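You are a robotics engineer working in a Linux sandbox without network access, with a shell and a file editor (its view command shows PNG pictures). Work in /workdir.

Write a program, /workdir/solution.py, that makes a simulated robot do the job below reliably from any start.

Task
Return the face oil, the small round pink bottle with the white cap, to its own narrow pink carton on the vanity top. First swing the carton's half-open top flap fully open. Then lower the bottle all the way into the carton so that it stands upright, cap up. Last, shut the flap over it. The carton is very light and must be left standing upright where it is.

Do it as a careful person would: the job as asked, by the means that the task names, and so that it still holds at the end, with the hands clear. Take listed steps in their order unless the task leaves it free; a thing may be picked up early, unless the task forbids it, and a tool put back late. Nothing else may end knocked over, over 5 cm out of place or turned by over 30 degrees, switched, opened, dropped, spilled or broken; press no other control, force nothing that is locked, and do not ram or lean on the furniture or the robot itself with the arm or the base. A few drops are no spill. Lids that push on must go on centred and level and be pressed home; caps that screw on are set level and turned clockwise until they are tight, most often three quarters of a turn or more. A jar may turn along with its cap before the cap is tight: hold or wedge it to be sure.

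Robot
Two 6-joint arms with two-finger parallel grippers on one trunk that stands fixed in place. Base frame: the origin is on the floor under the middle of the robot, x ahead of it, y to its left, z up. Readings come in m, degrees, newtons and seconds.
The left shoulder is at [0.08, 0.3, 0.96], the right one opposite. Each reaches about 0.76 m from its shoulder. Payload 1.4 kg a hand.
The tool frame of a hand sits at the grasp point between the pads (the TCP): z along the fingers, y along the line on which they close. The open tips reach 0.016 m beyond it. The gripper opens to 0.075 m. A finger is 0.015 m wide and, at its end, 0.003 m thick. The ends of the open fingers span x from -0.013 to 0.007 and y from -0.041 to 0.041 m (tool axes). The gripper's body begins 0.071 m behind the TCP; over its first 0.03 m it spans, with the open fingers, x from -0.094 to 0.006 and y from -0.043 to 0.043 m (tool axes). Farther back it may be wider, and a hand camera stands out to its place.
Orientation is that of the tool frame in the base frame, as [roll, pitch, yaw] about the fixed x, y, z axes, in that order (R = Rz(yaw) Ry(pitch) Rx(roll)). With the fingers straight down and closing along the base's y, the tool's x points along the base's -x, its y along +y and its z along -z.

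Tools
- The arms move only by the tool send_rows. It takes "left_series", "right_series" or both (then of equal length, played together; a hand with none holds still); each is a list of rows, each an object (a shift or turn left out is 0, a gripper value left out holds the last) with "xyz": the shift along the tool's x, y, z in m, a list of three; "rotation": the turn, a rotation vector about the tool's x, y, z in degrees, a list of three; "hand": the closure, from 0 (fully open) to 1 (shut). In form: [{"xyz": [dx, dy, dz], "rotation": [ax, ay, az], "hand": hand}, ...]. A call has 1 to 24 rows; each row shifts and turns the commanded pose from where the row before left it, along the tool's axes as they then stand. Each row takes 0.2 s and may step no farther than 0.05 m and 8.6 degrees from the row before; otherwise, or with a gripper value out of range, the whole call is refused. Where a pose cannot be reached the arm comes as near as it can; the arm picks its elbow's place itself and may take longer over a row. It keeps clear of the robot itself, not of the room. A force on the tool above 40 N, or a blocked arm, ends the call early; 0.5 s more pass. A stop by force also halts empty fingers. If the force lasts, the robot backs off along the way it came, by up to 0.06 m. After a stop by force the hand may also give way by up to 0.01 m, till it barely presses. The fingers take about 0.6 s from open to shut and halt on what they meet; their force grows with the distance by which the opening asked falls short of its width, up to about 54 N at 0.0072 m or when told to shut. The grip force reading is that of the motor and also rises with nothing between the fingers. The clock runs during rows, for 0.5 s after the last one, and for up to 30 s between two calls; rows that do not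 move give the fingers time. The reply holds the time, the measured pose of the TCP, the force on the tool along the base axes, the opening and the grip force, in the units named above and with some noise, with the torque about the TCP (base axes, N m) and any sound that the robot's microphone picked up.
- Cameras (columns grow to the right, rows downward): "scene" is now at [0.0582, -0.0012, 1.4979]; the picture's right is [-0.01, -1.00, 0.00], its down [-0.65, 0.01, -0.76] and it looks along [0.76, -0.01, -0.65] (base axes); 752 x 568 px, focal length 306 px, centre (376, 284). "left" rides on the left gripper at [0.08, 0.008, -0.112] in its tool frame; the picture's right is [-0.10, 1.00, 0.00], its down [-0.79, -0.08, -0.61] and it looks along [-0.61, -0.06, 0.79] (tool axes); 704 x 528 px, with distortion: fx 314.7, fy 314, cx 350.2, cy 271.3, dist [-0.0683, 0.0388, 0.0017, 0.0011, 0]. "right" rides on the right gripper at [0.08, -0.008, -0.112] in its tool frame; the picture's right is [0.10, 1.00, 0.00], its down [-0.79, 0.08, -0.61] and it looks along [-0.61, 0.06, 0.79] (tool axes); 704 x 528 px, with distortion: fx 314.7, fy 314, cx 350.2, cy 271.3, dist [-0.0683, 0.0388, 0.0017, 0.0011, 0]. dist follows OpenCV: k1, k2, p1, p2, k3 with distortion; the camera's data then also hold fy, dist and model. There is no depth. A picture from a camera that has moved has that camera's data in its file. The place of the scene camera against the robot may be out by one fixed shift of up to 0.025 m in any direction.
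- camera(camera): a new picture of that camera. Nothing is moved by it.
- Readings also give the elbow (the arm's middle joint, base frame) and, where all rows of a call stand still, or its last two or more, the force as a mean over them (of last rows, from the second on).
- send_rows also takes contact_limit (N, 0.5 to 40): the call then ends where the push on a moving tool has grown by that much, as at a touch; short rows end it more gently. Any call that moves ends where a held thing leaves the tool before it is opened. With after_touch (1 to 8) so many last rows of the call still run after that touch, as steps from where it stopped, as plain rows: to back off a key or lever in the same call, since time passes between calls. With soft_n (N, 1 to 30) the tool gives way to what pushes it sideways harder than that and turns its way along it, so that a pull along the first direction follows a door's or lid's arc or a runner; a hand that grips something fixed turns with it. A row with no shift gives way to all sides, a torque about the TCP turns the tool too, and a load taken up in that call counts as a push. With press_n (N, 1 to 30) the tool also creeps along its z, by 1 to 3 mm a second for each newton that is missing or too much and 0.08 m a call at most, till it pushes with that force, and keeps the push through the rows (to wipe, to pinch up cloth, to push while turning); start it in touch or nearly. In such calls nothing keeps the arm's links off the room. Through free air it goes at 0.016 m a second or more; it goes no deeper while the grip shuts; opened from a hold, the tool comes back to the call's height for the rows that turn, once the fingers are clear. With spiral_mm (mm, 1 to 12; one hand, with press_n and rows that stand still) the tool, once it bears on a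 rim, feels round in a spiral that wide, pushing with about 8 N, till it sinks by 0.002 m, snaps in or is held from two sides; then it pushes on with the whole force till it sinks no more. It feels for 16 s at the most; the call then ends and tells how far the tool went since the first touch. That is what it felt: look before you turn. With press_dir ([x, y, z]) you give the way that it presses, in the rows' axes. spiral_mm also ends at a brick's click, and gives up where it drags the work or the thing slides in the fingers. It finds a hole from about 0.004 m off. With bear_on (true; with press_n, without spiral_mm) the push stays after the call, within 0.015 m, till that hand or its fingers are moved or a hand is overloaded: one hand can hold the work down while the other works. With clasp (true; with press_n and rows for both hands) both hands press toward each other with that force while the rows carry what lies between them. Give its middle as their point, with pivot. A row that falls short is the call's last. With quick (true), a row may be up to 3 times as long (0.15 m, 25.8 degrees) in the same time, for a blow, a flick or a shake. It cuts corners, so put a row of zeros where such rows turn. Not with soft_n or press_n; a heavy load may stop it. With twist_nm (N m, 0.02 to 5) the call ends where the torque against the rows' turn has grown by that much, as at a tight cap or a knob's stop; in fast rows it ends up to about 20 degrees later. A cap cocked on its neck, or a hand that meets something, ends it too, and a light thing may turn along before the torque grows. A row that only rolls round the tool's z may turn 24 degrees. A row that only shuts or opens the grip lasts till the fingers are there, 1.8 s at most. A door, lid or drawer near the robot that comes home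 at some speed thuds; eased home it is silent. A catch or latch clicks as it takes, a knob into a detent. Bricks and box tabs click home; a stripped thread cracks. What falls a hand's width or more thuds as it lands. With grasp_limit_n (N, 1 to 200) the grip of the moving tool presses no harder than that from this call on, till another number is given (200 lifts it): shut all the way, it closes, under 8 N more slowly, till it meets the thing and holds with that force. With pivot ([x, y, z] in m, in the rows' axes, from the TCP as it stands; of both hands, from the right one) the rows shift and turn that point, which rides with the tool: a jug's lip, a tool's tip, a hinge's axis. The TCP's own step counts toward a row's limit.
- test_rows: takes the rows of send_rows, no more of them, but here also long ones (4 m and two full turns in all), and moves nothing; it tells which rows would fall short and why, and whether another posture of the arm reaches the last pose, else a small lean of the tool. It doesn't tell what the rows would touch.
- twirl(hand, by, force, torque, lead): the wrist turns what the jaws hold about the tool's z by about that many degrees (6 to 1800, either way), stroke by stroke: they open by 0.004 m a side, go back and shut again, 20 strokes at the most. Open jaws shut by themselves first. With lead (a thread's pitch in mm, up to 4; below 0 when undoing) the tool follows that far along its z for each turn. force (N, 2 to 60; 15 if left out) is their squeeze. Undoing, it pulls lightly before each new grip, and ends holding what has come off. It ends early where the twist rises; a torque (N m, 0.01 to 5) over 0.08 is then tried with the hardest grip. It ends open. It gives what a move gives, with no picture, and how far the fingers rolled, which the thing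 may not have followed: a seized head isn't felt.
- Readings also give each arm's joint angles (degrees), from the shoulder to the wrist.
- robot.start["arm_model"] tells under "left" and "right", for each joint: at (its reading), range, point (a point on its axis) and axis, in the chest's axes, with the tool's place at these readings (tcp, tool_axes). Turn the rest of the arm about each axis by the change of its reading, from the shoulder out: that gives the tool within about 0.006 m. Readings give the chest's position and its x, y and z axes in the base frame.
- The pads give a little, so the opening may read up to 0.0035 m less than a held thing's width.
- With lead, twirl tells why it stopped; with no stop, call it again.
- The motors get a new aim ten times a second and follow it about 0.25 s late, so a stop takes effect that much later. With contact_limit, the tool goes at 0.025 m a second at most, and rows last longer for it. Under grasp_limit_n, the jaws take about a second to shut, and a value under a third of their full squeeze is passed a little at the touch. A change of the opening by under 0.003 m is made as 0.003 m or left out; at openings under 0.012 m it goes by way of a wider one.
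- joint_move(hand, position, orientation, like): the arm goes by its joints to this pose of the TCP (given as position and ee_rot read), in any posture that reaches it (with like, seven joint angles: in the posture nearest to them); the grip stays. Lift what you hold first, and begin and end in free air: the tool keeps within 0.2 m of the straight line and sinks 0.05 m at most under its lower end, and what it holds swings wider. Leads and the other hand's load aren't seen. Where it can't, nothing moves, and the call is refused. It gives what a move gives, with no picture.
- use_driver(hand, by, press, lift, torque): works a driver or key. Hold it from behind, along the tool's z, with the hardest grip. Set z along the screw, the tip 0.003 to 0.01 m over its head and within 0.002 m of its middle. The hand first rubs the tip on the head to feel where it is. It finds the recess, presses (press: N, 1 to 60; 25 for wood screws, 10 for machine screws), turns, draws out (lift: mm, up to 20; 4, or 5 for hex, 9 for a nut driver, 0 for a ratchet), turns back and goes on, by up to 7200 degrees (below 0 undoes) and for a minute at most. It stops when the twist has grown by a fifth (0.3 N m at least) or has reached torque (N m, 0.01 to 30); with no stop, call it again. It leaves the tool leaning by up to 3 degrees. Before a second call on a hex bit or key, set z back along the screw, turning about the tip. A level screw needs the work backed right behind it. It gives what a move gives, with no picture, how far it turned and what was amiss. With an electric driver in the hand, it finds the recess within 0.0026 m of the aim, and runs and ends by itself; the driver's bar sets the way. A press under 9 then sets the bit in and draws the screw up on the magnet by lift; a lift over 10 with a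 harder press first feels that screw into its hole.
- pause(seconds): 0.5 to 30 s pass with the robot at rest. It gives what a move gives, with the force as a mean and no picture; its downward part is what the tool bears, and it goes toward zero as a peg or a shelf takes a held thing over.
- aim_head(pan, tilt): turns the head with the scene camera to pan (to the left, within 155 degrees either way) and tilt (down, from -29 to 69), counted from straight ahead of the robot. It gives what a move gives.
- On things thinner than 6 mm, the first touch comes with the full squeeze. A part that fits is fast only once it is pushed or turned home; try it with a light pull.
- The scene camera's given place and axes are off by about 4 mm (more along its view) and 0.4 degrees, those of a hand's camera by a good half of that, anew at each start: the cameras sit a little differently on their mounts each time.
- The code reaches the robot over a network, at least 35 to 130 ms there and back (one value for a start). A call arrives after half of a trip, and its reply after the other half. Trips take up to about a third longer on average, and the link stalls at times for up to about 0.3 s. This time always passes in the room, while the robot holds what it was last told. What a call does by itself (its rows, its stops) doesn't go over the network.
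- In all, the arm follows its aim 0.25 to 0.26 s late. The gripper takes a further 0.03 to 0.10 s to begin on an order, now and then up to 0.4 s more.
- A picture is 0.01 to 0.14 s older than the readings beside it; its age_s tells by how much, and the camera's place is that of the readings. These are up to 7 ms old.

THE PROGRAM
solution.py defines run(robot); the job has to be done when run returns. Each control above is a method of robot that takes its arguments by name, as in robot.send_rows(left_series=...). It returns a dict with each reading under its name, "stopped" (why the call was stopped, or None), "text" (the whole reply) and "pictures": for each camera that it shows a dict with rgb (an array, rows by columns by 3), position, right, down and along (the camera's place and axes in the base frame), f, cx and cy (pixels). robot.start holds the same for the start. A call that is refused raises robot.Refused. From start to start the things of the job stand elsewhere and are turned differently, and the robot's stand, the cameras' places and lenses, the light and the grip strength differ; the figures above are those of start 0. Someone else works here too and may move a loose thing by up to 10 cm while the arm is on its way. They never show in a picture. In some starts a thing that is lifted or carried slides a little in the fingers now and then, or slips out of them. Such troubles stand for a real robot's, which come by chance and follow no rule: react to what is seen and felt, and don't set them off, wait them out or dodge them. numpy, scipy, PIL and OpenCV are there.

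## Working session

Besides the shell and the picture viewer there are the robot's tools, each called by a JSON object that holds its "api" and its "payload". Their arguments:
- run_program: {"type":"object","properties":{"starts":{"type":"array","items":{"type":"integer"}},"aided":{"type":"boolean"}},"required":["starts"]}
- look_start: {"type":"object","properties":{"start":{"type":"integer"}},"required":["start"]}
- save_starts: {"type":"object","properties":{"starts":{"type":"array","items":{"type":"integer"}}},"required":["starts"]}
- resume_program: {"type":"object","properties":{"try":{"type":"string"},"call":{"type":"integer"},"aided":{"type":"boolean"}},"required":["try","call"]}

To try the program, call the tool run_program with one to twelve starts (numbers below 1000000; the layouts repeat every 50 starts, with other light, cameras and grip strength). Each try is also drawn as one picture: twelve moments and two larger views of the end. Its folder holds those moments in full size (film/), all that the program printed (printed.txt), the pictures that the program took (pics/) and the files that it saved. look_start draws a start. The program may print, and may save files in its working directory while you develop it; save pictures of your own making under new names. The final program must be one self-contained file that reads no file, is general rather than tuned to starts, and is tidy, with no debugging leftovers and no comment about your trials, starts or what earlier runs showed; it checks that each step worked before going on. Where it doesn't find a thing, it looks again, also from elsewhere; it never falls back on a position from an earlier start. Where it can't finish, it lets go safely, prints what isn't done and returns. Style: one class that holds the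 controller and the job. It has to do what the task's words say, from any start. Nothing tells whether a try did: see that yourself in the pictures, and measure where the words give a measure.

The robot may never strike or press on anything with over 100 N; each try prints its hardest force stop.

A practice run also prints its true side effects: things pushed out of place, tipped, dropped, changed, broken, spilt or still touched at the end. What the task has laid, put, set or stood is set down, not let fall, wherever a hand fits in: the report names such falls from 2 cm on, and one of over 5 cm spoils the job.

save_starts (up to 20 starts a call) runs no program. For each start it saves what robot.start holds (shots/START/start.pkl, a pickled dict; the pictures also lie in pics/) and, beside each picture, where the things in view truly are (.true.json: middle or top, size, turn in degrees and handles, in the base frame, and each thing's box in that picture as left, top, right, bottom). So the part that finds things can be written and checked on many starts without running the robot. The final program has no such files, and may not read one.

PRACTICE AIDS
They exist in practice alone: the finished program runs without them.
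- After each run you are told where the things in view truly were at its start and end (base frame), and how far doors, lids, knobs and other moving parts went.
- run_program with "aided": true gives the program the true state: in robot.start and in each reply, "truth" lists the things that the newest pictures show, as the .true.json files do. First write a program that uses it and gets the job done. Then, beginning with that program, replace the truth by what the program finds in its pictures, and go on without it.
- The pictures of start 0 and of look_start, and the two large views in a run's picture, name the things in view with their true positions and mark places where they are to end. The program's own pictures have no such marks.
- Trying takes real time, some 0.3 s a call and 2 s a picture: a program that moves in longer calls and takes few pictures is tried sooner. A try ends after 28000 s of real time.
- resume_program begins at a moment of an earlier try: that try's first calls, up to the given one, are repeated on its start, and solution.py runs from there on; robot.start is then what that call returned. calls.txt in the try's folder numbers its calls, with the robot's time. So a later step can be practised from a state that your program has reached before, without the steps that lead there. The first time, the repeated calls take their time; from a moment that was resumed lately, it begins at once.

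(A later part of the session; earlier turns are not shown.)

```bash
cd /workdir/dev; cat p4_core*.py
```

```text
# ---------------------------------------------------------------- the controller and the job

# Entries of the estimated state. Of an arm: fixed joint offsets, the joints' play at the moment and
# the camera's seat; the head camera's seat; small changes to the poses of the things; the flap's angle.
OFFSET = {"left": np.arange(0, 6), "right": np.arange(18, 24)}
PLAY = {hand: entries + 6 for hand, entries in OFFSET.items()}
SEAT = {"left": np.arange(12, 18), "right": np.arange(30, 36), "scene": np.arange(36, 42)}
POSE = {"carton": np.arange(42, 48), "bottle": np.arange(48, 54)}
FLAP = 54
OFFSET_SPREAD = np.array([0.7, 1.3, 1.3, 2.2, 2.0, 2.6]) * DEG
PLAY_SPREAD = np.array([0.10, 0.12, 0.15, 0.15, 0.15, 0.20]) * DEG
BACKLASH = 0.2 * DEG
# How far a joint's aim has to lead its reading, going down and going up.
LAG = np.array([[-0.24, -0.68, -0.82, -0.4, -0.3, -0.28], [0.29, 0.6, 0.22, 0.6, 0.4, 0.35]]) * DEG
STRAY = np.array([15, 15, 20, 25, 30, 40]) * DEG
STIFFNESS = np.array([80, 80, 80, 10, 10, 10])
PARTS = {"carton": ("carton", "flap"), "bottle": ("bottle",)}
RESTS = {"carton": [frame(turn(yaw * DEG * UP)) for yaw in range(0, 360, 15)],
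         "bottle": [frame()] + [lying(yaw * DEG) for yaw in range(0, 360, 15)]}
HOME = {hand: frame(pointing(-10 * side * DEG, 30 * DEG), [0.28, 0.27 * side, 1.08]) for hand, side in SIDE.items()}


def resting(name, T, shift, yaw):
    """Spread of the pose T of a thing that stands or lies on the top; the bottle has no turn about its axis."""
    up = np.abs(T[2, :3]) > 0.7
    return np.concatenate([np.where(up, 2e-4, shift), np.where(up & [True, True, name == "carton"], yaw, 1e-3)])


class FaceOilJob:
    """Keeps one estimate of both arms, the cameras and the things, and does the job by it.

    A step that goes amiss raises RuntimeError; the hands then draw back, and the step begins anew."""

    def __init__(self, robot):
        self.robot = robot
        self.reading = robot.start
        self.x, self.spread = np.zeros(FLAP + 1), np.eye(FLAP + 1)
        self.base = {}
        self.carrier = None
        self.packed = False
        self.roll = None
        self.setbacks = 0
        self.arms = {}
        for hand, side in SIDE.items():
            read = self.read_pose(hand)
            seat = inverse(read) @ prepare(robot.start["pictures"][hand]).pose
            seat[:3, 3] = LENS * [1, side, 1]
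            self.arms[hand] = SimpleNamespace(seat=seat, seat_checks=0, aim=read, angles=joint_angles(hand, read),
                                              slack=0.0, lag=LAG.copy())
            self.forget(OFFSET[hand], OFFSET_SPREAD)
            self.forget(PLAY[hand], PLAY_SPREAD)
            self.forget(SEAT[hand], [0.002] * 3 + [0.004] * 3)
        self.forget(SEAT["scene"], [0.012] * 3 + [0.007] * 3)
        self.set_flap(45 * DEG, 5 * DEG)

    # ------------------------------------------------------------ the estimate

    def forget(self, entries, sizes):
        self.spread[entries, :] = 0
        self.spread[:, entries] = 0
        self.spread[entries, entries] = np.square(sizes)

    def shake(self, name, sizes, height=0.0):
        """Allows for a thing's having shifted, or turned about its point at that height."""
        lever = np.eye(6)
        lever[0, 4], lever[1, 3] = -height, height
        self.spread[np.ix_(POSE[name], POSE[name])] += lever @ np.diag(np.square(sizes)) @ lever.T

    def put(self, name, pose, sizes):
        self.base[name] = pose
        self.x[POSE[name]] = 0
        self.forget(POSE[name], sizes)

    def put_down(self, name, pose, shift, yaw):
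        self.put(name, settled(pose), resting(name, settled(pose), shift, yaw))

    def nudge(self, name, shift, yaw):
        """Allows for a thing's having shifted and turned on the top."""
        self.shake(name, resting(name, self.pose(name), shift, yaw), 0 if name == "carton" else CAP_FOOT / 2)

    def guess(self):
        """A copy of the estimate on which a guess can be tried out."""
        other = copy(self)
        other.x, other.spread, other.base = self.x.copy(), self.spread.copy(), dict(self.base)
        return other

    def adopt(self, guess):
        self.x, self.spread, self.base = guess.x, guess.spread, guess.base

    def set_flap(self, angle, doubt):
        self.x[FLAP] = angle
        self.forget([FLAP], [doubt])

    def hand_over(self, carrier):
        """From now on the bottle rides with that hand, or with none."""
        bottle, self.carrier = self.pose("bottle"), carrier
        self.put("bottle", inverse(self.pose(carrier)) @ bottle if carrier else bottle, [1e-4] * 6)

    def read_pose(self, hand):
        R = Rotation.from_euler("xyz", self.reading[hand + "_ee_rot"], degrees=True).as_matrix()
        return frame(R, self.reading[hand + "_position"])

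    def opening(self, hand):
        return max(self.reading[hand + "_opening"], 0.0)

    def pose(self, name, x=None):
        """Where a hand or a thing truly is."""
        x = self.x if x is None else x
        if name in SIDE:
            arm = self.arms[name]
            return tool_pose(name, arm.angles + x[OFFSET[name]] + x[PLAY[name]] + [arm.slack, 0, 0, 0, 0, 0])
        if name == "flap":
            return self.pose("carton", x) @ flap_frame(x[FLAP])
        T = self.base[name] @ twist(x[POSE[name]])
        return self.pose(self.carrier, x) @ T if name == "bottle" and self.carrier else T

    def doubt(self, hand):
        """How unsure the hand's place is against the carton's, as a length."""
        def apart(x):
            return self.pose(hand, x)[:3, 3] - (self.pose("carton", x)[:3, 3] if "carton" in self.base else 0)
        J = np.column_stack([apart(self.x + 1e-6 * step) - apart(self.x) for step in np.eye(FLAP + 1)]) / 1e-6
        return np.sqrt(np.linalg.eigvalsh(J @ self.spread @ J.T)[2])

    def lens_pose(self, pic, x):
        if pic.camera == "scene":
            return pic.pose @ twist(x[SEAT["scene"]])
        return self.pose(pic.camera, x) @ self.arms[pic.camera].seat @ twist(x[SEAT[pic.camera]])

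    def part_names(self):
        return [part for name in self.base for part in PARTS[name]]

    def parts_in(self, pic, x):
        view = inverse(self.lens_pose(pic, x))
        return {part: view @ self.pose(part, x) for part in self.part_names()}

    def free_entries(self, pic):
        hands = [hand for hand in SIDE if hand in (pic.camera, self.carrier)]
        return np.concatenate([SEAT[pic.camera], [FLAP]] + [POSE[name] for name in self.base]
                              + [entries[hand] for hand in hands for entries in (OFFSET, PLAY)])

    # ------------------------------------------------------------ looking

    def picture(self, camera):
        """A new picture, with the robot's own arms marked as covering it."""
        pic = prepare(self.robot.camera(camera=camera)["pictures"][camera])
        pic.camera = camera
        if camera in SIDE and self.arms[camera].seat_checks < 2 and self.opening(camera) > OPEN - 0.0008:
            self.check_seat(pic)
        view = inverse(self.lens_pose(pic, self.x))
        farthest = max([carry(view, self.pose(name)[:3, 3] + 0.1 * UP)[2] for name in self.base], default=9)
        for hand in SIDE:
            pieces = [carry(view @ T, piece) for body, T in arm_bodies(hand, self.pose(hand), self.opening(hand))
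                      for piece in body.pieces]
            for piece in pieces[:6] if hand == camera else pieces:
                if piece[:, 2].min() < farthest + 0.03:
                    hide(pic, piece, 5 if camera == OTHER[hand] else 3)
        return pic

    def check_seat(self, pic):
        """Finds how the hand's camera sits from where it shows the open fingers."""
        arm, entries = self.arms[pic.camera], SEAT[pic.camera]
        fit = fit_edges(pic, lambda x: {"tool": inverse(arm.seat @ twist(x[entries]))},
                        lambda parts: finger_edges(pic, parts), entries, self.x, self.spread, self.x, (7, 5, 3, 2))
        if fit.support.get("tool", 0) > 0.5:
            self.x, self.spread = fit.x, fit.spread
            arm.seat_checks += 1

    def fit(self, pic, names, lead, spin=0.0):
        """Fits the named parts to the picture, after sliding the thing `lead` to where it is seen."""
        x = self.x.copy()
        x[POSE[lead][5]] += spin
        place, free = (lambda state: self.parts_in(pic, state)), self.free_entries(pic)
        parts = place(x)
        J = pixel_shifts(pic, place, x, free, BOUNDS[lead].mean(0)[None], np.array([lead]))[0]
        doubt = J @ self.spread @ J.T
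        reach = min(3 * np.sqrt(np.linalg.eigvalsh(doubt)[1]), 160)
        if reach > 9 and not (lead == "bottle" and self.carrier):
            shift, _ = slide(pic, {part: parts[part] for part in PARTS[lead]}, reach)
            x += self.spread @ J.T @ np.linalg.solve(doubt + np.eye(2), shift)
        reaches, spacing = ((4, 3, 2, 2), 2.5) if pic.camera == "scene" else ((9, 6, 4, 3, 2, 2), 4)
        fit = fit_edges(pic, place, lambda parts: thing_edges(pic, parts, names, spacing),
                        free, self.x, self.spread, x, reaches)
        borne_out = [part for part in names if part == lead or fit.support.get(part, 1) > 0.45]
        if len(borne_out) < len(names) and fit.support.get(lead, 0) > 0.3:
            better = self.fit(pic, borne_out, lead, spin)
            better.support, better.count = {**fit.support, **better.support}, {**fit.count, **better.count}
            return better
        fit.reach, fit.merit = reach, fit.support.get(lead, 0) - 0.06 * max(fit.surprise - 3.5, 0)
        return fit

    def match(self, pic, name):
        """Refines the estimate by the picture, following a thing that was nudged a little. True if the thing
        is about where it was thought to be, False if it isn't, None if the picture can't tell."""
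        names, spread = self.part_names(), self.spread.copy()
        fit = self.fit(pic, names, name)
        vague = fit.reach > 20
        if fit.count.get(name, 0) < (45 if vague and pic.camera in SIDE else 12):
            return None
        if fit.merit < 0.68:
            self.nudge(name, 0.006, 0.15)
            nudged = max((self.fit(pic, names, name, spin) for spin in ((0, -0.2, 0.2) if name == "carton" else (0,))),
                         key=lambda other: other.merit * (other.count.get(name, 0) >= 12))
            self.spread = spread
            if nudged.merit > max(fit.merit + 0.08, 0.64) and nudged.count[name] >= 12:
                fit = nudged
        if fit.merit < (0.68 if vague else 0.52):
            return False
        self.x, self.spread = fit.x, fit.spread
        return True

    def look(self, camera, name):
        return self.match(self.picture(camera), name)

    def confirm(self, name, *cameras):
        """Asks one camera after the other till one can tell if the thing is in its place; once a step has
        gone amiss twice, a camera that misses it is overruled by one that shows it."""
        for camera in cameras:
            seen = self.look(camera, name)
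            if seen:
                return
            if seen is False and self.setbacks < 2:
                break
        raise RuntimeError(f"the {name} isn't where it was")

    def read_flap(self, cameras, sides=1):
        """Finds the flap at whatever angle it stands, on any of so many sides of the carton, from what the
        cameras show together; False if they don't show it well."""
        pics, expected, guesses = [self.picture(camera) for camera in cameras], self.x[FLAP], []
        self.forget([FLAP], [8 * DEG])
        for pic in pics:
            self.match(pic, "carton")
        for side in range(sides):
            turned = self.guess()
            if side:
                turned.put_down("carton", self.pose("carton") @ frame(turn(side * np.pi / 2 * UP)), 0.004, 0.08)
            colours = np.array([flap_colours(pic, turned.parts_in(pic, turned.x)) for pic in pics])
            for angle in {expected, *FLAP_ANGLES[[i for gains in (*colours, colours.sum(0)) for i in peaks(gains, 2)]]}:
                guess = turned.guess()
                guess.set_flap(angle, 5 * DEG)
                guess.evidence = {"carton": 4 * (side == 0), "flap": 0}
                for pic in pics:
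                    fit = guess.fit(pic, PARTS["carton"], "carton")
                    guess.x, guess.spread = fit.x, fit.spread
                    for part, support in fit.support.items():
                        guess.evidence[part] += (support - 0.45) * fit.count[part]
                guess.evidence["flap"] *= min(0.5 + guess.x[FLAP] / (40 * DEG), 1)  # a shut flap shares the rim's edges
                guess.evidence["flap"] += 15 * np.interp(guess.x[FLAP], FLAP_ANGLES, colours.sum(0))
                guesses.append(guess)
        best = max(guesses, key=lambda guess: guess.evidence["flap"] + guess.evidence["carton"] / 2)
        if best.evidence["flap"] < 6 or best.evidence["carton"] < 20:
            return False
        self.adopt(best)
        return True

    def search(self, pic, name):
        """Looks all over the picture for a thing of unknown place, in any way that it may rest."""
        lens, (vanity, at_vanity, _) = self.lens_pose(pic, self.x), self.scene()[0]
        if name == "bottle":
            for part in PARTS["carton"]:
                hide(pic, carry(inverse(lens) @ self.pose(part), BOUNDS[part]), 1)
        found, middle = [], (0.05 if name == "carton" else CAP_FOOT / 2) * UP
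        for pixel, rest in product(pink_spots(pic, 4 if pic.camera == "scene" else 9)[:24], RESTS[name]):
            way, core = lens[:3, :3] @ rays(pic, pixel), carry(rest, middle)
            spot = lens[:3, 3] + way * (TOP + core[2] - lens[2, 3]) / way[2]
            free = distances(vanity, inverse(at_vanity), spot[None])[0] > 0
            if way[2] < 0 and free and 0.25 < spot[0] < 0.82 and abs(spot[1]) < 0.5:
                T = inverse(lens) @ shifted(rest, spot - core)
                parts = {name: T, "flap": T @ flap_frame(self.x[FLAP])}
                score = slide(pic, {part: parts[part] for part in PARTS[name]}, 0.035 * pic.f[0] / T[2, 3])[1]
                found.append((score + 0.1 * stands(rest), lens @ T))
        best, least = None, 1.1
        for score, T in sorted(found, key=lambda entry: -entry[0])[:10]:
            guess = self.guess()
            guess.put_down(name, T, 0.02, 0.2)
            fit = guess.fit(pic, PARTS[name], name)
            guess.x, guess.spread, merit = fit.x, fit.spread, fit.merit + score + 0.3 * fit.support.get("flap", 0)
            if fit.support.get(name, 0) > 0.6 and fit.count[name] >= 12 and merit > least:
                best, least = guess, merit
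        if best:
            self.adopt(best)
        return bool(best)

    def find(self, camera, name):
        """Looks for a thing where it was last seen standing, and else all over."""
        pic = self.picture(camera)
        return name in self.base and stands(self.pose(name)) and self.match(pic, name) or self.search(pic, name)

    def cap_in_carton(self):
        """Whether the white cap shows in the carton's dark mouth; None if no camera can tell."""
        for camera in ("scene", *SIDE):
            pic = self.picture(camera)
            if self.match(pic, "carton"):
                parts = self.parts_in(pic, self.x)
                spots = carry(parts["carton"], drum(0.003, FLOOR + BOTTLE_H, FLOOR + BOTTLE_H))
                pixels = project(pic, spots)
                if (trace(parts, spots / spots[:, 2:])[0] > spots[:, 2]).all() and not sample(pic.hidden, pixels).any():
                    return bool(np.median(sample(pic.maps, pixels)[:, 1]) > -0.55)
        return None

    # ------------------------------------------------------------ moving

    def take(self, reply):
        """Takes in new readings; what was known of the joints' play fades as they move."""
        self.reading = reply
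        for hand, arm in self.arms.items():
            angles = joint_angles(hand, self.read_pose(hand))
            moved = np.abs(angles - arm.angles)
            arm.slack = np.clip(arm.slack - (angles[0] - arm.angles[0]), -BACKLASH, BACKLASH)
            arm.angles = angles
            kept = np.exp(-moved / (6 * DEG) - moved.max() / (20 * DEG))
            entries = PLAY[hand]
            self.x[entries] *= kept
            self.spread[entries, :] *= kept[:, None]
            self.spread[:, entries] *= kept
            self.spread[entries, entries] += PLAY_SPREAD ** 2 * (1 - kept ** 2)

    def send(self, hand, aims, **options):
        """Leads the arm's aim through these poses."""
        arm, rows = self.arms[hand], []
        for target in aims:
            start, whole = arm.aim, inverse(arm.aim) @ target
            far, turned = np.linalg.norm(whole[:3, 3]), np.linalg.norm(turn_vector(whole[:3, :3]))
            count = 1 + int(max(far / 0.048, turned / (8.3 * DEG)))
            for k in range(count):
                step = inverse(arm.aim) @ between(start, target, (k + 1) / count)
                xyz, rotation = step[:3, 3].round(4), (turn_vector(step[:3, :3]) / DEG).round(2)
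                arm.aim = arm.aim @ frame(turn(rotation * DEG), xyz)
                rows.append({"xyz": xyz.tolist(), "rotation": rotation.tolist()})
        for first in range(0, len(rows), 24):
            self.take(self.robot.send_rows(**{hand + "_series": rows[first:first + 24]}, **options))
            if self.reading["stopped"]:
                arm.aim = self.read_pose(hand)
                raise RuntimeError(f"the {hand} arm was stopped: {self.reading['stopped']}")

    def follow(self, hand, poses, free=True):
        """One row for each pose. Every joint is aimed past its goal by what its friction holds back,
        and a move that ends in free air shows anew how much that is."""
        arm = self.arms[hand]
        at, aim = arm.angles.copy(), joint_angles(hand, arm.aim)
        aims, way, run = [], np.zeros(6, int), np.zeros(6)
        link = at[0] + arm.slack
        for i, T in enumerate(poses):
            goal = joint_angles(hand, T) - self.x[OFFSET[hand]] - self.x[PLAY[hand]]
            if abs(goal[0] - link) > 0.04 * DEG:
                link, goal[0] = goal[0], goal[0] + BACKLASH * np.sign(goal[0] - link)
            else:
                goal[0] = at[0]
            moves = np.abs(goal - at) > 0.04 * DEG
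            new = np.where(moves, goal > at, way)
            lag = arm.lag[new, np.arange(6)]
            if i == 0:
                aims += list(np.linspace(aim, np.where(moves, at + lag, aim), 4)[1:])
            run = np.where(new == way, run, 0) + moves * np.abs(goal - at)
            at, way, aim = np.where(moves, goal, at), new, np.where(moves, goal + lag, aim)
            aims.append(aim)
        self.send(hand, [tool_pose(hand, np.clip(q, LOW, HIGH)) for q in aims])
        if free:
            news = np.clip(aim - arm.angles - arm.lag[way, np.arange(6)], -0.5 * DEG, 0.5 * DEG) * (run > 0.12 * DEG)
            arm.lag += 0.3 * news + 0.08 * np.outer([-1, 1], news * (2 * way - 1))

    def go(self, hand, goal, pace=0.005, free=True):
        """Straight to the goal, easing in at its end."""
        start = self.pose(hand)
        self.follow(hand, [between(start, goal, share) for share in eased(span(start, goal), pace)], free)

    def lean(self, hand, force):
        """Bears down with the fingertips: each soft joint is aimed as far ahead as its share of the force asks."""
        arm = self.arms[hand]
        heights = [carry(tool_pose(hand, arm.angles + step), TIP)[2] for step in 1e-6 * np.eye(7, 6)]
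        torque = force * (heights[6] - np.array(heights[:6])) / 1e-6
        friction = arm.lag.mean(0) + np.clip(torque / 0.05, -1, 1) * np.diff(arm.lag, axis=0)[0] / 2
        aims = np.linspace(joint_angles(hand, arm.aim), arm.angles + friction + torque / STIFFNESS, 9)[1:]
        self.send(hand, [tool_pose(hand, np.clip(q, LOW, HIGH)) for q in aims])

    def miss(self, hand, goal, point=TIP):
        return carry(self.pose(hand), point) - carry(goal, point)

    def settle(self, hand, goal, tolerance=0.0015, point=TIP):
        """Goes to the goal till the hand's point has come to rest near enough."""
        for k in range(4):
            if np.linalg.norm(self.miss(hand, goal, point)) > tolerance * (1 + k / 4):
                self.go(hand, goal, 0.003)

    def squeeze(self, hand, opening, **options):
        row = {"hand": float(np.clip(1 - opening / OPEN, 0, 1))}
        self.take(self.robot.send_rows(**{hand + "_series": [row]}, **options))
```

```bash
cd /workdir/dev; cat p5_plan.py
```

```text
    # ------------------------------------------------------------ planning

    def scene(self, *names, margin=0.004):
        """The vanity and the named things or arms as (solid, pose, margin)."""
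        lens = self.lens_pose(self.roll.pic, self.x)
        way = lens[:3, :3] @ rays(self.roll.pic, self.roll.pixel)
        spot = lens[:3, 3] + way * (ROLL_TOP - lens[2, 3]) / way[2]
        scene = [(VANITY, frame(None, [*spot[:2], TOP]), margin)]
        for name in names:
            if name in SIDE:
                scene += [(*body, 0.003) for body in self.bodies(name, self.pose(name))]
            elif name == "carton" and name in self.base:
                scene += [(CARTON, self.pose(name), 0.003), (LID, self.pose("flap"), 0.003)]
            elif name == "bottle" and name in self.base and not self.carrier:
                scene.append((BOTTLE, self.pose(name), 0.005))
        return scene

    def bodies(self, hand, T):
        """The arm's solids, and the bottle if it carries that, with the tool at T."""
        load = [(BOTTLE, T @ self.held())] if self.carrier == hand else []
        return arm_bodies(hand, T, self.opening(hand)) + load

    def held(self):
        return inverse(self.pose(self.carrier)) @ self.pose("bottle")

    def joint_room(self, hand, T):
        """How far the joints stay from their limits, as a length."""
        q = joint_angles(hand, T) - self.x[OFFSET[hand]]
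        return 0.04 * np.minimum(q - LOW, HIGH - q).min()

    def room(self, hand, T, opening, scene):
        spare = self.joint_room(hand, T)
        return spare if spare < 0 else min(spare, room_between(arm_bodies(hand, T, opening), scene))

    def bearings(self, hand, place, width, step):
        """Headings of the fingers around the one in which the arm points at the place."""
        own = np.arctan2(place[1] - 0.3 * SIDE[hand], place[0] - 0.06)
        return [own + off * DEG for off in sorted(range(-width, width + 1, step), key=abs)]

    def way_in(self, hand, T, opening, scene, slopes=(20, 0, 40, 65), up=UP):
        """The roomiest of the straight ways that lead to T from behind and above, as a vector back from T with
        its cost; shut fingers may also come in from aside."""
        back, best = -unit(T[:3, 2] - (T[:3, 2] @ up) * up), SimpleNamespace(cost=np.inf)
        for aside, slope in product((0,) if opening else (0, -25, 25), slopes):
            way = np.cos(slope * DEG) * turn(aside * DEG * up) @ back + np.sin(slope * DEG) * up
            far, room, cost = 0.004, 0, abs(aside) / 250
            while far < 0.04 and cost < best.cost:
                far = min(far + max(room, 0.004), 0.04)
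                room = self.room(hand, shifted(T, far * way), opening, scene) + 0.004 - 0.1 * far
                cost += penalty(2 * room) / 2
            best = min(best, SimpleNamespace(cost=cost, way=way), key=cost_of)
        return best

    def way_out(self, hand):
        """The straight way, as a shift, on which the hand gains room soonest."""
        T, scene = self.pose(hand), self.scene("carton", "bottle", OTHER[hand])
        back = np.arctan2(-T[1, 2], -T[0, 2])
        ways = [np.cos(slope * DEG) * heading(back + aside * DEG) + np.sin(slope * DEG) * UP
                for slope in (0, 25, 50, 70) for aside in (0, -35, 35, -75, 75)] + [UP]

        def crowding(way):
            stops = [shifted(T, far * way) for far in (0.005, 0.012, 0.024, 0.04)]
            return sum(np.exp(-room_between(self.bodies(hand, stop), scene) / 0.005) * weight
                       + 100 * (self.joint_room(hand, stop) < 0) for stop, weight in zip(stops, (1, 2, 3, 5)))
        return 0.04 * min(ways, key=crowding)

    def route(self, hand, goal):
        """Legs, straight in the joints, that lead the hand clear of everything to the goal: by way of stops
        behind and above both ends, or else of stops picked at random."""
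        scene, start = self.scene("carton", "bottle", OTHER[hand]), self.pose(hand)
        ends = [(T, room_between(self.bodies(hand, T), scene)) for T in (start, goal)]
        handy = [HOME[hand]] + [shifted(T, above * UP - behind * unit(T[:3, 2] * [1, 1, 0])) for T in (start, goal)
                                for behind, above in ((0, 0.04), (0.04, 0.02), (0.04, 0.07), (0, 0.09), (0.09, 0.04),
                                                      (0.09, 0.12), (0.16, 0.1))]
        dice = np.random.default_rng(self.setbacks)

        def stray():
            a, b = (joint_angles(hand, T) for T in dice.choice([start, goal, start, goal, *handy[::4]], 2))
            return tool_pose(hand, a + dice.random() * (b - a) + dice.random() * dice.normal(0, STRAY))

        for share, extra in ((1, 0), (0.7, 0), (0.7, 60), (0.5, 160)):
            wanted = share * min(0.009 + 2 * self.doubt(hand), 0.028)

            def free(T):
                needed = min([wanted] + [room - 0.003 + 0.15 * span(end, T) for end, room in ends])
                return room_between(self.bodies(hand, T), scene) >= needed

            stops = [start, goal] + [T for T in handy + [stray() for _ in range(extra)]
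                                     if self.joint_room(hand, T) > 0 and free(T)]
            path = shortest_path(np.array([[span(A, B) + 0.02 for A in stops] for B in stops]), lambda a, b: all(
                map(free, dice.permutation(joint_line(hand, stops[a], stops[b], 0.012)))))
            if path:
                return [stops[i] for i in path[1:]]
        raise RuntimeError(f"the {hand} hand has no clear way")

    def viewpoint(self, hand, name, far, height=0.07, busy=()):
        """A roomy pose from which the hand's camera looks down on a thing, past the other thing, or else the pose
        that it has; busy are poses that the other hand will take, and are best seen from the side."""
        target, lens = carry(self.pose(name), height * UP), self.arms[hand].seat[:3, 3]
        scene = self.scene("carton", "bottle", OTHER[hand])
        scene += [(*body, 0.01) for T in busy for body in self.bodies(OTHER[hand], T)]
        others = [self.pose(other)[:3, 3] for other in self.base if other != name and not self.carrier]
        dice, options = np.random.default_rng(self.setbacks), []
        for (k, azimuth), pitch, more, askew in product(enumerate(self.bearings(hand, target, 60, 12)),
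                                                        (40, 50, 28, 62), (0, 0.04, 0.09, 0.16), (0, -20, 20)):
            R = pointing(azimuth + askew * DEG, pitch * DEG)
            camera = target - (far + more) * pointing(azimuth, pitch * DEG) @ SIGHT
            cost = 0.03 * k + abs(pitch - 42) / 60 + 8 * more + abs(askew) / 35 + 0.3 * self.setbacks * dice.random()
            for spot in others:
                ahead, aside = ((spot - camera) @ turn(azimuth * UP))[:2]
                cost += np.exp(-(aside / (0.02 + 0.1 * abs(ahead))) ** 2) * (1.5 if ahead < far else 0.6)
            cost += sum((unit(T[:2, 2]) @ heading(azimuth)[:2]) ** 2 for T in busy[:1])
            options.append(SimpleNamespace(cost=cost, pose=frame(R, camera - R @ lens)))
        best = SimpleNamespace(cost=np.inf, pose=self.pose(hand))
        for option in sorted(options, key=cost_of):
            if option.cost < best.cost:
                option.cost += penalty(self.room(hand, option.pose, OPEN, scene) / 2)
                best = min(best, option, key=cost_of)
        return best.pose

    def swings(self, hand, angles, scene, fine):
        """Ways for the shut fingertips to push the flap through these angles, from a coarse or a fine choice."""
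        carton, sign = self.pose("carton"), np.sign(angles[-1] - angles[0])
        pitches, rolls = ((66, 76, 84, 91, 97), range(-96, 97, 24)) if fine else ((58, 71, 84, 97), range(-80, 81, 40))
        for azimuth, pitch, roll in product(self.bearings(hand, carton[:3, 3], 72, 6 if fine else 9), pitches, rolls):
            R = pointing(azimuth, pitch * DEG, roll * DEG)
            if self.joint_room(hand, frame(R, carry(carton, [0, 0, RIM + 0.015]) - R @ TIP)) < -0.002:
                continue
            axes = carton[:3, :3].T @ R
            across = float(np.clip(-0.014 * unit(axes[:2, 2])[1], -0.011, 0.011))
            anchors = [(-0.027, across), (-0.034, across), (-0.021, 1.25 * across), (-0.027, 1.3 * across)]
            for anchor in anchors if fine else anchors[:2 + (sign < 0)]:
                poses, least = [], np.ones(4)
                for F in map(flap_frame, angles):
                    T, point, stray = first_touch(LID_POINTS, F[:3, :3].T @ axes, anchor, sign)
                    T = F @ shifted(T, -sign * 0.004 * UP)
                    lever = -point[0] - (0.0175 if sign > 0 else 0.0115)
                    if stray > 0.008 or lever < 0 or gap(gripper(0), T, LID, F) < 0:
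                        break
                    beside = gap(gripper(0), T, CARTON, np.eye(4)) - 0.002
                    least = np.minimum(least, [2 * (0.008 - stray), 0.004 + 2 * lever, 2 * beside,
                                               self.room(hand, carton @ T, 0, scene)])
                    if least.min() < 0:
                        break
                    poses.append(carton @ T)
                else:
                    yield SimpleNamespace(hand=hand, axes=axes, anchor=anchor, sign=sign, poses=poses, reach=angles[-1],
                                          before=inverse(carton) @ poses[0], opening=0, entry=None,
                                          cost=penalty(*least) + abs(roll) / 300)

    def holds(self, hand, angles, scene):
        """Ways to hold the carton by its walls while the flap swings through these angles."""
        carton = self.pose("carton")
        things = scene + [(CARTON, carton, 0.003), (LID, carton @ flap_frame(angles[0]), 0.003)]
        for face, pitch, inside, above in product(range(4), (56, 62, 68, 74, 80), (0.016, 0.026), (0.014, 0.022)):
            half, width = (HALF_LONG, 2 * HALF_WIDE) if face % 2 == 0 else (HALF_WIDE, 2 * HALF_LONG)
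            axes = pointing(face * np.pi / 2, pitch * DEG)
            T = frame(axes, (inside - half) * heading(face * np.pi / 2) - axes @ TIP)
            T[2, 3] += max(above - carry(T, gripper(OPEN).points)[:, 2].min(), 0.016 + above)
            room = self.room(hand, carton @ T, OPEN, things)
            if room > 0:
                free = min(gap(gripper(width), T, LID, flap_frame(angle)) for angle in angles) - 0.002
                yield SimpleNamespace(hand=hand, at=T, width=width, before=T, opening=OPEN, entry=None,
                                      cost=penalty(room, 2 * free) + 0.2 * (inside < 0.02))

    def presses(self, hand, angles, scene):
        """Ways to hold the carton down with shut fingertips on its rim, far from the hinge."""
        carton = self.pose("carton")
        for azimuth, pitch, roll in product(self.bearings(hand, carton[:3, 3], 72, 9), (62, 74, 86), (0, -40, 40)):
            axes = carton[:3, :3].T @ pointing(azimuth, pitch * DEG, roll * DEG)
            across = float(np.clip(-0.025 * unit(axes[:2, 2])[1], -0.011, 0.011))
            for along in (-0.014, -0.006, -0.019):
                T, point, stray = first_touch(RIM_POINTS, axes, (along, across), -1)
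                room = self.room(hand, carton @ T, 0, scene) if stray < 0.006 and point[0] < 0 else 0
                if room > 0:
                    raised = shifted(T, 0.005 * UP)
                    free = min(gap(gripper(0), raised, LID, flap_frame(angle)) for angle in angles) - 0.002
                    yield SimpleNamespace(hand=hand, at=T, width=0, before=raised, opening=0, entry=None,
                                          cost=abs(roll) / 200 + penalty(room, 2 * free, 2 * (0.006 - stray)))

    def pairings(self, hand, angles, scene, fine):
        """This hand's swings with the holds that the other hand keeps on the empty carton while the flap opens,
        each pair with the least that it can cost, as a few points of the swinging hand tell."""
        if angles[-1] < angles[0]:
            return [(swing.cost, None, swing) for swing in self.swings(hand, angles, scene, fine)]
        holds = [hold for kind in (self.holds, self.presses) for hold in kind(OTHER[hand], angles, scene)
                 if hold.cost < np.inf]
        swings, pairs = list(self.swings(hand, angles, scene, fine)) if holds else [], []
        probes = np.array([carry(swing.poses[end], gripper(0).points[::8]) for swing in swings for end in (0, -1)])
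        for hold in holds if swings else []:
            apart = distances(gripper(hold.width), inverse(self.pose("carton") @ hold.at), probes.reshape(-1, 3))
            pairs += [(swing.cost + hold.cost + 2 * penalty(room), hold, swing)
                      for swing, room in zip(swings, apart.reshape(len(swings), -1).min(1) - 0.004) if room > 0]
        return pairs

    def plan_stage(self, start, end, scene, fine):
        """The swing, and the hold if any, that take the flap from start to end with the most room."""
        carton, best = self.pose("carton"), SimpleNamespace(cost=np.inf)
        things = scene + [(CARTON, carton, 0), (LID, carton @ flap_frame(start), 0.005)]
        pairs = [pair for hand in SIDE for pair in self.pairings(hand, flap_angles(start, end), scene, fine)]
        for cost, hold, swing in sorted(pairs, key=lambda pair: pair[0]):
            for part in filter(None, (hold, swing)):
                if cost < best.cost:
                    part.entry = part.entry or self.way_in(part.hand, carton @ part.before, part.opening, things)
                    cost += part.entry.cost
            if hold and cost < best.cost:
                other = [(*body, 0.004) for body in arm_bodies(hold.hand, carton @ hold.at, hold.width)]
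                cost = own = swing.cost + swing.entry.cost + hold.cost + hold.entry.cost
                for T in swing.poses + [shifted(swing.poses[0], far * swing.entry.way) for far in (0.02, 0.04)]:
                    if cost < best.cost:
                        cost = max(cost, own + 2 * penalty(room_between([(gripper(0), T)], other)))
            best = min(best, SimpleNamespace(cost=cost, hold=hold, swing=swing), key=cost_of)
        return best

    def plan_stages(self, end, scene, fine):
        """The stages, one or more, that take the flap from where it stands to this end."""
        start, best = self.x[FLAP], SimpleNamespace(cost=np.inf, stages=[])
        stage = lru_cache(None)(lambda a, b: self.plan_stage(a, b, scene, fine))
        for rests in ([], [102], [84], [120], [66], [138], [76, 116]):
            rests = [rest * DEG for rest in rests if (rest * DEG - start) * np.sign(end - start) > 12 * DEG]
            angles = sorted([start, end] + rests, reverse=bool(end < start))
            plan = SimpleNamespace(cost=0, stages=[])
            for a, b in zip(angles, angles[1:]):
                if plan.cost < best.cost:
                    plan.stages.append(stage(a, b))
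                    plan.cost += plan.stages[-1].cost + 0.6
            best = min(best, plan, key=cost_of)
            if best.cost < 3.2 + 0.9 * len(best.stages) + 0.5 * bool(rests):
                break
        return best

    def plan_flap(self, end):
        """The stages for taking the flap to this end, and whether the bottle has to make way for them."""
        for fine, margin in ((False, 0.004), (True, 0.004), (True, -0.002), (True, -0.008)):
            plan = freer = self.plan_stages(end, self.scene("bottle", margin=margin), fine)
            if plan.cost > 5.2 and "bottle" in self.base:
                freer = self.plan_stages(end, self.scene(margin=margin), fine)
            if freer.cost < np.inf:
                return (freer.stages, True) if freer.cost < plan.cost - 1 else (plan.stages, False)
        raise RuntimeError("the hands can't get at the flap")

    def lowering(self, hand, held, only=None):
        """The heading in which the hand takes the bottle, held like this, deepest into the open carton."""
        carton, scene, best = self.pose("carton"), self.scene(), SimpleNamespace(cost=np.inf)
        rim = [(WALLS, carton, 0.0018), (LID, carton @ flap_frame(FLAP_STOP), 0.004)]
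        for azimuth in self.bearings(hand, carton[:3, 3], 72, 6) if only is None else [only]:
            def at(z):
                return holding(held, azimuth, frame(None, carry(carton, z * UP)))
            room = min(self.room(hand, at(z), 0.03, scene) for z in (RIM + 0.018, 0.01))
            if room > 0:
                lowest = next((z for z in np.arange(FLOOR, 0.04, 0.001)
                               if room_between([(gripper(0.027), at(z))], rim) > 0), np.inf)
                cost = 1.5 * penalty(room) + lowest / 0.006 + 3 * (lowest > 0.022)
                best = min(best, SimpleNamespace(cost=cost, azimuth=azimuth, lowest=lowest), key=cost_of)
        return best

    def grasping(self, hand, held, rest):
        """The roomiest pose in which the hand holds the bottle like this while it stands or lies at rest."""
        scene, best = self.scene("carton", margin=0.004 * stands(rest)), SimpleNamespace(cost=np.inf)
        if stands(rest):
            rest = frame(None, rest[:3, 3])
            opening, slopes, azimuths = 0.05, (30, 50, 70), self.bearings(hand, rest[:3, 3], 72, 12)
        else:
            opening, slopes, azimuths = girth(held) + 0.01, (0, 30), np.arange(-42, 43, 6) * DEG
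        for azimuth in azimuths:
            T = holding(held, azimuth, rest)
            room = self.joint_room(hand, shifted(T, 0.035 * UP))
            room = min(room, self.room(hand, T, opening, scene)) if room > 0 else room
            if penalty(room) < best.cost:
                entry = self.way_in(hand, T, opening, scene, slopes, rest[:3, 2])
                plan = SimpleNamespace(cost=penalty(room) + entry.cost, hand=hand, pose=T, entry=entry, opening=opening,
                                       azimuth=azimuth, rest=rest)
                best = min(best, plan, key=cost_of)
        return best

    def best_grasp(self, options):
        """The cheapest grasping among options of (further cost, hand, grip, pose at rest)."""
        best = SimpleNamespace(cost=np.inf)
        for cost, *option in sorted(options, key=lambda option: option[0]):
            if cost < best.cost:
                plan = self.grasping(*option)
                plan.cost += cost
                best = min(best, plan, key=cost_of)
        return best

    def plan_pick(self, rest, grips):
        return self.best_grasp((*grip, rest) for grip in grips)

    def packing_grips(self):
        """The GRIPS, each with what it costs to lower the bottle by it."""
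        return [(self.lowering(*grip).cost, *grip) for grip in GRIPS]

    def free_places(self, rests, stages=()):
        """Poses at rest for the bottle with their costs, by their room from the things and the arms in these stages."""
        scene, carton = self.scene("carton"), self.pose("carton")
        for stage in stages:
            poses = [(stage.hold.hand, carton @ stage.hold.at, stage.hold.entry.way, OPEN)]
            poses += [(stage.swing.hand, T, stage.swing.entry.way, 0) for T in stage.swing.poses]
            scene += [(*body, 0.005) for hand, T, way, opening in poses for far in (0, 0.05)
                      for body in arm_bodies(hand, shifted(T, far * way), opening)]
        places = [(penalty(*[room_between([(BOTTLE, shifted(T, lift * UP))], some) / 3 - 0.004
                             for lift, some in ((0.06, scene[:1]), (0, scene[1:]))]) + (not stands(T)), T)
                  for T in (shifted(rest, spot) for spot in carry(scene[0][1], SPOTS) for rest in rests)]
        return sorted((place for place in places if place[0] < np.inf), key=lambda place: place[0])

    def plan_parking(self, stages):
        """The grips and the place for setting the bottle down out of these stages' way, handy for being packed."""
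        now, packing, best = self.pose("bottle"), self.packing_grips(), SimpleNamespace(cost=np.inf)
        grips, rests = (GRIPS, RESTS["bottle"][:1]) if stands(now) else (GRIPS + ODD_GRIPS, RESTS["bottle"][::2])
        picks = sorted(((self.grasping(*grip, now).cost, *grip) for grip in grips), key=lambda pick: pick[0])[:14]
        least = min(grip[0] for grip in packing)
        for crowding, rest in self.free_places(rests, stages):
            onward = [(self.grasping(hand, held, rest).cost + abs(np.arccos(-held[2, 2]) - 0.9), cost, hand, held)
                      for cost, hand, held in picks if 2 * crowding + cost + least < best.cost]
            cost = 2 * crowding + min((second + first for second, first, _, _ in onward), default=np.inf)
            if cost + least < best.cost:
                plan = SimpleNamespace(cost=cost + self.plan_pick(rest, packing).cost, rest=rest,
                                       grips=[(second, hand, held) for second, _, hand, held in onward])
                best = min(best, plan, key=cost_of)
        return best
```

```bash
cd /workdir/dev; cat p6_job.py
```

```text
    # ------------------------------------------------------------ parts of the steps

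    def travel(self, hand, goal):
        for stop in self.route(hand, goal):
            self.follow(hand, joint_line(hand, self.pose(hand), stop, 0.025))

    def withdraw(self, hand):
        """Takes the hand out of tight quarters; a bottle in the carton's mouth comes straight up first."""
        if self.carrier == hand and "carton" in self.base:
            foot = (inverse(self.pose("carton")) @ self.pose("bottle"))[:3, 3]
            if np.hypot(*foot[:2]) < 0.02 and foot[2] < RIM + 0.015:
                self.go(hand, shifted(self.pose(hand), (RIM + 0.02 - foot[2]) * UP), 0.004)
        if room_between(self.bodies(hand, self.pose(hand)), self.scene("carton", "bottle", OTHER[hand])) < 0.015:
            self.go(hand, shifted(self.pose(hand), self.way_out(hand)))

    def go_home(self, hand):
        if span(self.pose(hand), HOME[hand]) > 0.04:
            self.travel(hand, HOME[hand])

    def face(self, hand, name, far, **options):
        """Takes the hand to where its camera shows the thing, and parts its fingers to clear the view."""
        self.travel(hand, self.viewpoint(hand, name, far, **options))
        if self.opening(hand) < 0.03:
            self.squeeze(hand, OPEN)

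    def view(self, hand, name, far=0.27, **options):
        self.face(hand, name, far, **options)
        self.confirm(name, hand)

    def approach(self, hand, name, at, way):
        """Brings the hand along the way to a pose given in the thing's frame, looking anew as it nears."""
        self.travel(hand, shifted(self.pose(name) @ at, 0.04 * way))
        for far in (0.018, 0.006, 0):
            self.confirm(name, hand, "scene", OTHER[hand])
            self.go(hand, shifted(self.pose(name) @ at, far * way), 0.004)
        self.look(hand, name)
        self.settle(hand, self.pose(name) @ at)

    def survey(self):
        """Finds the vanity and the carton with the head's camera, from other angles or by the hands' if need be."""
        for pan, tilt in ((0, 50), (-15, 42), (15, 42), (0, 58)):
            self.take(self.robot.aim_head(pan=pan, tilt=tilt))
            if self.roll is None:
                pic = self.picture("scene")
                pixel, score = find_roll(pic, self.lens_pose(pic, self.x))
                self.roll = SimpleNamespace(pic=pic, pixel=pixel) if score > 0.22 else None
            if self.roll and self.find("scene", "carton"):
                return
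        if not (self.roll and any(self.find(hand, "carton") for hand in SIDE)):
            raise RuntimeError("the carton can't be seen")

    def find_bottle(self, glimpsed):
        """Looks round for the bottle till it is glimpsed, then makes sure from close by how it rests."""
        for far, hand in product((0.27, 0.36, 0.22), SIDE):
            self.face(hand, "bottle" if glimpsed else "carton", far)
            if self.find(hand, "bottle"):
                if glimpsed:
                    return
                glimpsed = True
        raise RuntimeError("the bottle can't be seen")

    def touching(self, swing, angle, beyond=0.0):
        """The pose in the carton's frame with the fingertips on the flap at that angle, or beyond it."""
        F = flap_frame(angle)
        T = first_touch(LID_POINTS, F[:3, :3].T @ swing.axes, swing.anchor, swing.sign)[0]
        return F @ shifted(T, swing.sign * beyond * UP)

    def push_flap(self, stage, beyond):
        """Pushes the flap round with the shut fingertips, a stretch at a time, easing it to its end and `beyond`."""
        swing, hand = stage.swing, stage.swing.hand
        self.squeeze(hand, 0)
        self.approach(hand, "carton", self.touching(swing, self.x[FLAP], -0.004), swing.entry.way)
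        whole = abs(swing.reach - self.x[FLAP])
        short = [whole] + [left for left in np.r_[160:8:-4, 8:-1:-1] * DEG if left < whole]
        for stretch in np.array_split(swing.reach - swing.sign * np.array(short), 1 + int(whole / (40 * DEG))):
            self.follow(hand, [self.pose("carton") @ self.touching(swing, angle) for angle in stretch])
            self.set_flap(stretch[-1], 6 * DEG)
            self.shake("carton", [0.001, 0.001, 0.0005, 0.015, 0.015, 0.03])
            seen = [self.look(camera, "carton") for camera in (OTHER[hand], hand)]
            if not any(seen):
                self.confirm("carton", "scene")
        if beyond:
            self.go(hand, self.pose("carton") @ self.touching(swing, swing.reach, beyond), 0.002, free=False)
        self.go(hand, self.pose("carton") @ self.touching(swing, swing.reach, -0.005), 0.003)
        self.withdraw(hand)

    def stand_carton(self):
        """The carton has been let go of: it stands flat again, about where it was."""
        self.put_down("carton", self.pose("carton"), 0.004, 0.06)

    def hold_carton(self, hold):
        """Takes the carton lightly by its walls, or rests the shut fingertips on its rim."""
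        hand = hold.hand
        self.squeeze(hand, hold.opening)
        self.approach(hand, "carton", hold.before, hold.entry.way)
        if hold.width:
            self.squeeze(hand, hold.width + 0.01)
            self.squeeze(hand, 0, grasp_limit_n=3)
            if abs(self.opening(hand) - hold.width) > 0.005:
                raise RuntimeError("the fingers haven't closed on the carton's walls")
        else:
            self.go(hand, self.pose("carton") @ shifted(hold.at, -0.003 * UP), 0.002, free=False)
            self.lean(hand, 3)
            if abs(self.miss(hand, self.pose("carton") @ hold.at)[2]) > 0.006:
                raise RuntimeError("the fingertips haven't come to rest on the carton's rim")
        self.nudge("carton", 0.001, 0.03)

    def release_carton(self, hold):
        if hold.width:
            self.squeeze(hold.hand, OPEN)
        else:
            self.go(hold.hand, shifted(self.pose(hold.hand), 0.006 * UP), 0.002)
        self.stand_carton()
        self.withdraw(hold.hand)

    def measure_flap(self, sides=1):
        """The flap's angle as the cameras of the free hands and the head show it."""
        hands = [hand for hand in SIDE if hand != self.carrier]
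        for far in (0.25, 0.31, 0.21):
            for hand in hands:
                self.face(hand, "carton", far, height=0.085)
            if self.read_flap(hands + ["scene"], sides):
                return self.x[FLAP]
        raise RuntimeError("the flap can't be made out")

    def pick_bottle(self, grips):
        """Takes the bottle in the one of these grips that suits best what is to come, and lifts it."""
        plan = self.plan_pick(self.pose("bottle"), grips)
        if plan.cost == np.inf:
            raise RuntimeError("no grip on the bottle is within reach")
        hand, grip = plan.hand, inverse(self.pose("bottle")) @ plan.pose
        self.go_home(OTHER[hand])
        self.squeeze(hand, plan.opening)
        self.view(hand, "bottle")
        self.approach(hand, "bottle", grip, plan.entry.way)
        self.squeeze(hand, girth(inverse(grip)) + 0.01)
        self.squeeze(hand, 0, grasp_limit_n=7)
        if not self.has_bottle(hand):
            raise RuntimeError("the fingers haven't closed on the bottle")
        self.hand_over(hand)
        self.shake("bottle", [0.001] * 3 + [0.03, 0.03, 0.001], BOTTLE_H)
        self.go(hand, shifted(self.pose(hand), 0.03 * UP))
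        self.check_grip(hand)

    def set_bottle_down(self, places=None):
        """Sets the held bottle down at the best of these places, given with their costs, or wherever it is free."""
        hand = self.carrier
        places = places or self.free_places(RESTS["bottle"][::2])
        plan = self.best_grasp((cost, hand, self.held(), rest) for cost, rest in places)
        if plan.cost == np.inf:
            raise RuntimeError("no free place for the bottle is within reach")
        self.travel(hand, shifted(plan.pose, 0.02 * UP))
        for height in (0.008, 0.003, -0.002):
            self.check_grip(hand)
            self.go(hand, holding(self.held(), plan.azimuth, shifted(plan.rest, height * UP)), 0.002, free=height > 0)
        self.squeeze(hand, girth(self.held()) + 0.006)
        self.hand_over(None)
        self.put_down("bottle", self.pose("bottle"), 0.002, 0.02)
        self.squeeze(hand, plan.opening)
        self.go(hand, shifted(self.pose(hand), 0.04 * plan.entry.way), 0.004)
        self.confirm("bottle", hand, "scene")
        self.go_home(hand)

    def park_bottle(self, stages):
        """Sets the bottle down where it is out of these stages' way and handy for being packed."""
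        plan = self.plan_parking(stages)
        if plan.cost == np.inf:
            raise RuntimeError("the bottle can't be moved to a handy place")
        self.pick_bottle(plan.grips)
        self.set_bottle_down([(0, plan.rest)])

    def has_bottle(self, hand):
        return -0.005 < self.opening(hand) - girth(inverse(self.pose(hand)) @ self.pose("bottle")) < 0.002

    def check_grip(self, *cameras):
        """Finds anew how the bottle hangs in the fingers, from what the cameras show together: as it did, or
        having slid or swung in them. A camera that looks from the side tells a swing best, and goes first."""
        if not self.has_bottle(self.carrier):
            raise RuntimeError("the bottle has left the fingers")
        pics, guesses = [self.picture(camera) for camera in cameras], []
        for swing in (None, 0, -8, 8, -18, 18, -30, 30):
            guess, supports = self.guess(), []
            if swing is None:
                guess.evidence = 7
                guess.shake("bottle", [0.0003] * 3 + [0.004, 0.004, 0.001], BOTTLE_H)
            else:
                guess.evidence, R = -abs(swing) / 5, turn([0, swing * DEG, 0])
                guess.put("bottle", frame(R, TIP - R @ TIP) @ self.held(), [1e-4] * 6)
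                guess.shake("bottle", [0.002, 0.002, 0.003, 0.07, 0.07, 0.001], BOTTLE_H)
            for pic in pics:
                fit = guess.fit(pic, guess.part_names(), "bottle")
                guess.x, guess.spread = fit.x, fit.spread
                supports.append(fit.support.get("bottle", 1))
                guess.evidence += (supports[-1] - 0.45) * min(fit.count.get("bottle", 0), 50)
            guesses.append(guess)
            if swing is None and min(supports) > 0.68:
                break
        best = max(guesses, key=lambda guess: guess.evidence)
        if best.evidence < 3:
            raise RuntimeError("the bottle isn't seen in the fingers")
        self.adopt(best)

    def lower_bottle(self):
        """Lowers the held bottle into the carton, watched from two sides, and lets go at the bottom."""
        hand, eye = self.carrier, OTHER[self.carrier]
        plan = self.lowering(hand, self.held())
        if plan.cost == np.inf:
            self.set_bottle_down()
            raise RuntimeError("the carton is out of reach with this grip")

        def at(z):
            return holding(self.held(), plan.azimuth, frame(None, carry(self.pose("carton"), z * UP)))

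        def aside():
            """Looks from both sides: how far the bottle's foot is from the carton's axis."""
            self.confirm("carton", eye, hand, "scene")
            self.check_grip(eye, hand)
            foot = (inverse(self.pose("carton")) @ self.pose("bottle"))[:3, 3]
            return max(abs(foot[0]) - (HALF_LONG - HALF_WIDE) / 2, abs(foot[1]))

        self.travel(hand, shifted(at(RIM + 0.018), -0.03 * heading(plan.azimuth)))
        self.view(eye, "carton", 0.25, height=0.11, busy=[at(RIM + 0.018), at(0.01)])
        for z in (RIM + 0.014, RIM + 0.007):
            aside()
            self.go(hand, at(z), 0.004)
        for _ in range(8):
            if aside() < 0.0013:
                break
            self.go(hand, at(RIM + 0.006), 0.002)
        else:
            raise RuntimeError("the bottle won't line up over the carton")
        for z in (RIM - 0.008, RIM - 0.035, RIM - 0.062, 0.028):
            self.go(hand, at(z), 0.003)
            aside()
        anew = self.lowering(hand, self.held(), plan.azimuth)
        plan = anew if anew.cost < np.inf else plan
        for above in (0.004, 0, 0):
            if self.pose("bottle")[2, 3] - TOP > plan.lowest + above + 0.002:
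                self.go(hand, at(plan.lowest + above), 0.002)
        self.squeeze(hand, 2 * CAP_R + 0.004)
        self.carrier = None
        del self.base["bottle"]
        self.go(hand, shifted(self.pose(hand), 0.03 * UP - 0.01 * heading(plan.azimuth)), 0.003)
        self.nudge("carton", 0.002, 0.05)
        self.travel(hand, self.viewpoint(hand, "carton", 0.3))
        self.packed = self.cap_in_carton() is not False
        if not self.packed:
            raise RuntimeError("the bottle isn't seen in the carton")

    # ------------------------------------------------------------ the steps

    def take_stock(self):
        """Finds the things, and learns from two distances how each free hand's camera sees the carton."""
        self.survey()
        loose = not self.carrier and not self.packed
        glimpsed = loose and self.find("scene", "bottle")
        for hand in SIDE:
            if hand != self.carrier:
                self.face(hand, "carton", 0.33)
                if not self.find(hand, "carton"):
                    raise RuntimeError("the carton isn't where it was")
        if self.measure_flap(4) > 100 * DEG and loose and self.cap_in_carton():
            self.base.pop("bottle", None)
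            self.packed = True
        elif loose:
            self.find_bottle(glimpsed)

    def get_ready(self):
        """Lifts both hands to where they are out of the way, with their elbows up."""
        for hand in SIDE:
            if self.pose(hand)[2, 3] < TOP + 0.05:
                back = shifted(self.pose(hand), [-0.03, 0, 0])
                raised = shifted(back, (TOP + 0.09 - back[2, 3]) * UP)
                self.follow(hand, [between(self.pose(hand), back, 0.5), back, between(back, raised, 0.5), raised])
                self.follow(hand, joint_line(hand, self.pose(hand), HOME[hand], 0.03))
                read = self.read_pose(hand)
                self.take(self.robot.joint_move(hand=hand, position=self.reading[hand + "_position"],
                                                orientation=self.reading[hand + "_ee_rot"],
                                                like=self.reading[hand + "_joint angles"]))
                self.arms[hand].aim = read
        if not self.setbacks:
            self.take_stock()

    def open_flap(self, slack=2.5 * DEG):
        for attempt in range(7):
            if self.x[FLAP] > FLAP_STOP - slack - attempt // 3 * 2 * DEG:
                return
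            if self.carrier:
                self.set_bottle_down()
            stages, crowded = self.plan_flap(FLAP_STOP)
            if crowded:
                self.park_bottle(stages)
                continue
            stage = stages[0]
            self.go_home(stage.swing.hand)
            self.hold_carton(stage.hold)
            self.push_flap(stage, (0.004 + 0.0005 * attempt) * (len(stages) == 1))
            self.release_carton(stage.hold)
            self.go_home(stage.swing.hand)
            self.measure_flap()
        raise RuntimeError("the flap doesn't stay open")

    def pack_bottle(self):
        if self.packed:
            return
        self.open_flap(slack=8 * DEG)
        if not self.carrier:
            grips = self.packing_grips()
            if self.plan_pick(self.pose("bottle"), grips).cost > min(grip[0] for grip in grips) + 2.5:
                self.park_bottle([])
            self.pick_bottle(grips)
        self.lower_bottle()

    def shut_flap(self):
        for attempt in range(5):
            if self.x[FLAP] < 2.5 * DEG:
                return
            stages, _ = self.plan_flap(0)
            hand, eye = stages[0].swing.hand, OTHER[stages[0].swing.hand]
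            self.travel(hand, self.viewpoint(hand, "carton", 0.3))
            self.view(eye, "carton", 0.25, height=0.085, busy=stages[0].swing.poses[::-2])
            self.push_flap(stages[0], (0.003 + 0.002 * attempt) * (len(stages) == 1))
            self.stand_carton()
            self.travel(hand, self.viewpoint(hand, "carton", 0.3))
            self.measure_flap()
        raise RuntimeError("the flap doesn't stay shut")

    def draw_back(self):
        """Lets go of the carton and takes both hands out of the way."""
        for hand in SIDE:
            if self.carrier == hand and not self.has_bottle(hand):
                self.carrier = None
                del self.base["bottle"]
            if self.carrier != hand and self.opening(hand) > 0.01:
                self.squeeze(hand, min(OPEN, self.opening(hand) + 0.02))
        if self.roll:
            for hand in SIDE:
                self.withdraw(hand)
            for hand in SIDE:
                self.go_home(hand)

    def recover(self):
        """Draws back and finds everything anew, trusting less in what was learnt of the arms."""
        self.draw_back()
        for entries in OFFSET.values():
            self.spread[entries, entries] += (OFFSET_SPREAD / 3) ** 2
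        self.take_stock()

    def attempt(self, words, step, tries):
        """Does a step, beginning it anew each time that it goes amiss; tells whether it was done."""
        for self.setbacks in range(tries):
            try:
                if self.setbacks:
                    self.recover()
                step()
                return True
            except (RuntimeError, self.robot.Refused) as trouble:
                print(f"While {words}: {trouble}.")
        return False

    def run(self):
        steps = [("finding the things", self.get_ready), ("opening the flap", self.open_flap),
                 ("lowering the bottle into the carton", self.pack_bottle), ("shutting the flap", self.shut_flap)]
        while steps and self.attempt(*steps[0], 8):
            steps.pop(0)
        self.attempt("drawing back", self.draw_back, 1)
        if self.carrier:
            self.attempt("setting the bottle down", self.set_bottle_down, 2)
        print("Not done: " + ", ".join(words for words, _ in steps) + "." if steps else "Done.")


def run(robot):
    FaceOilJob(robot).run()
```

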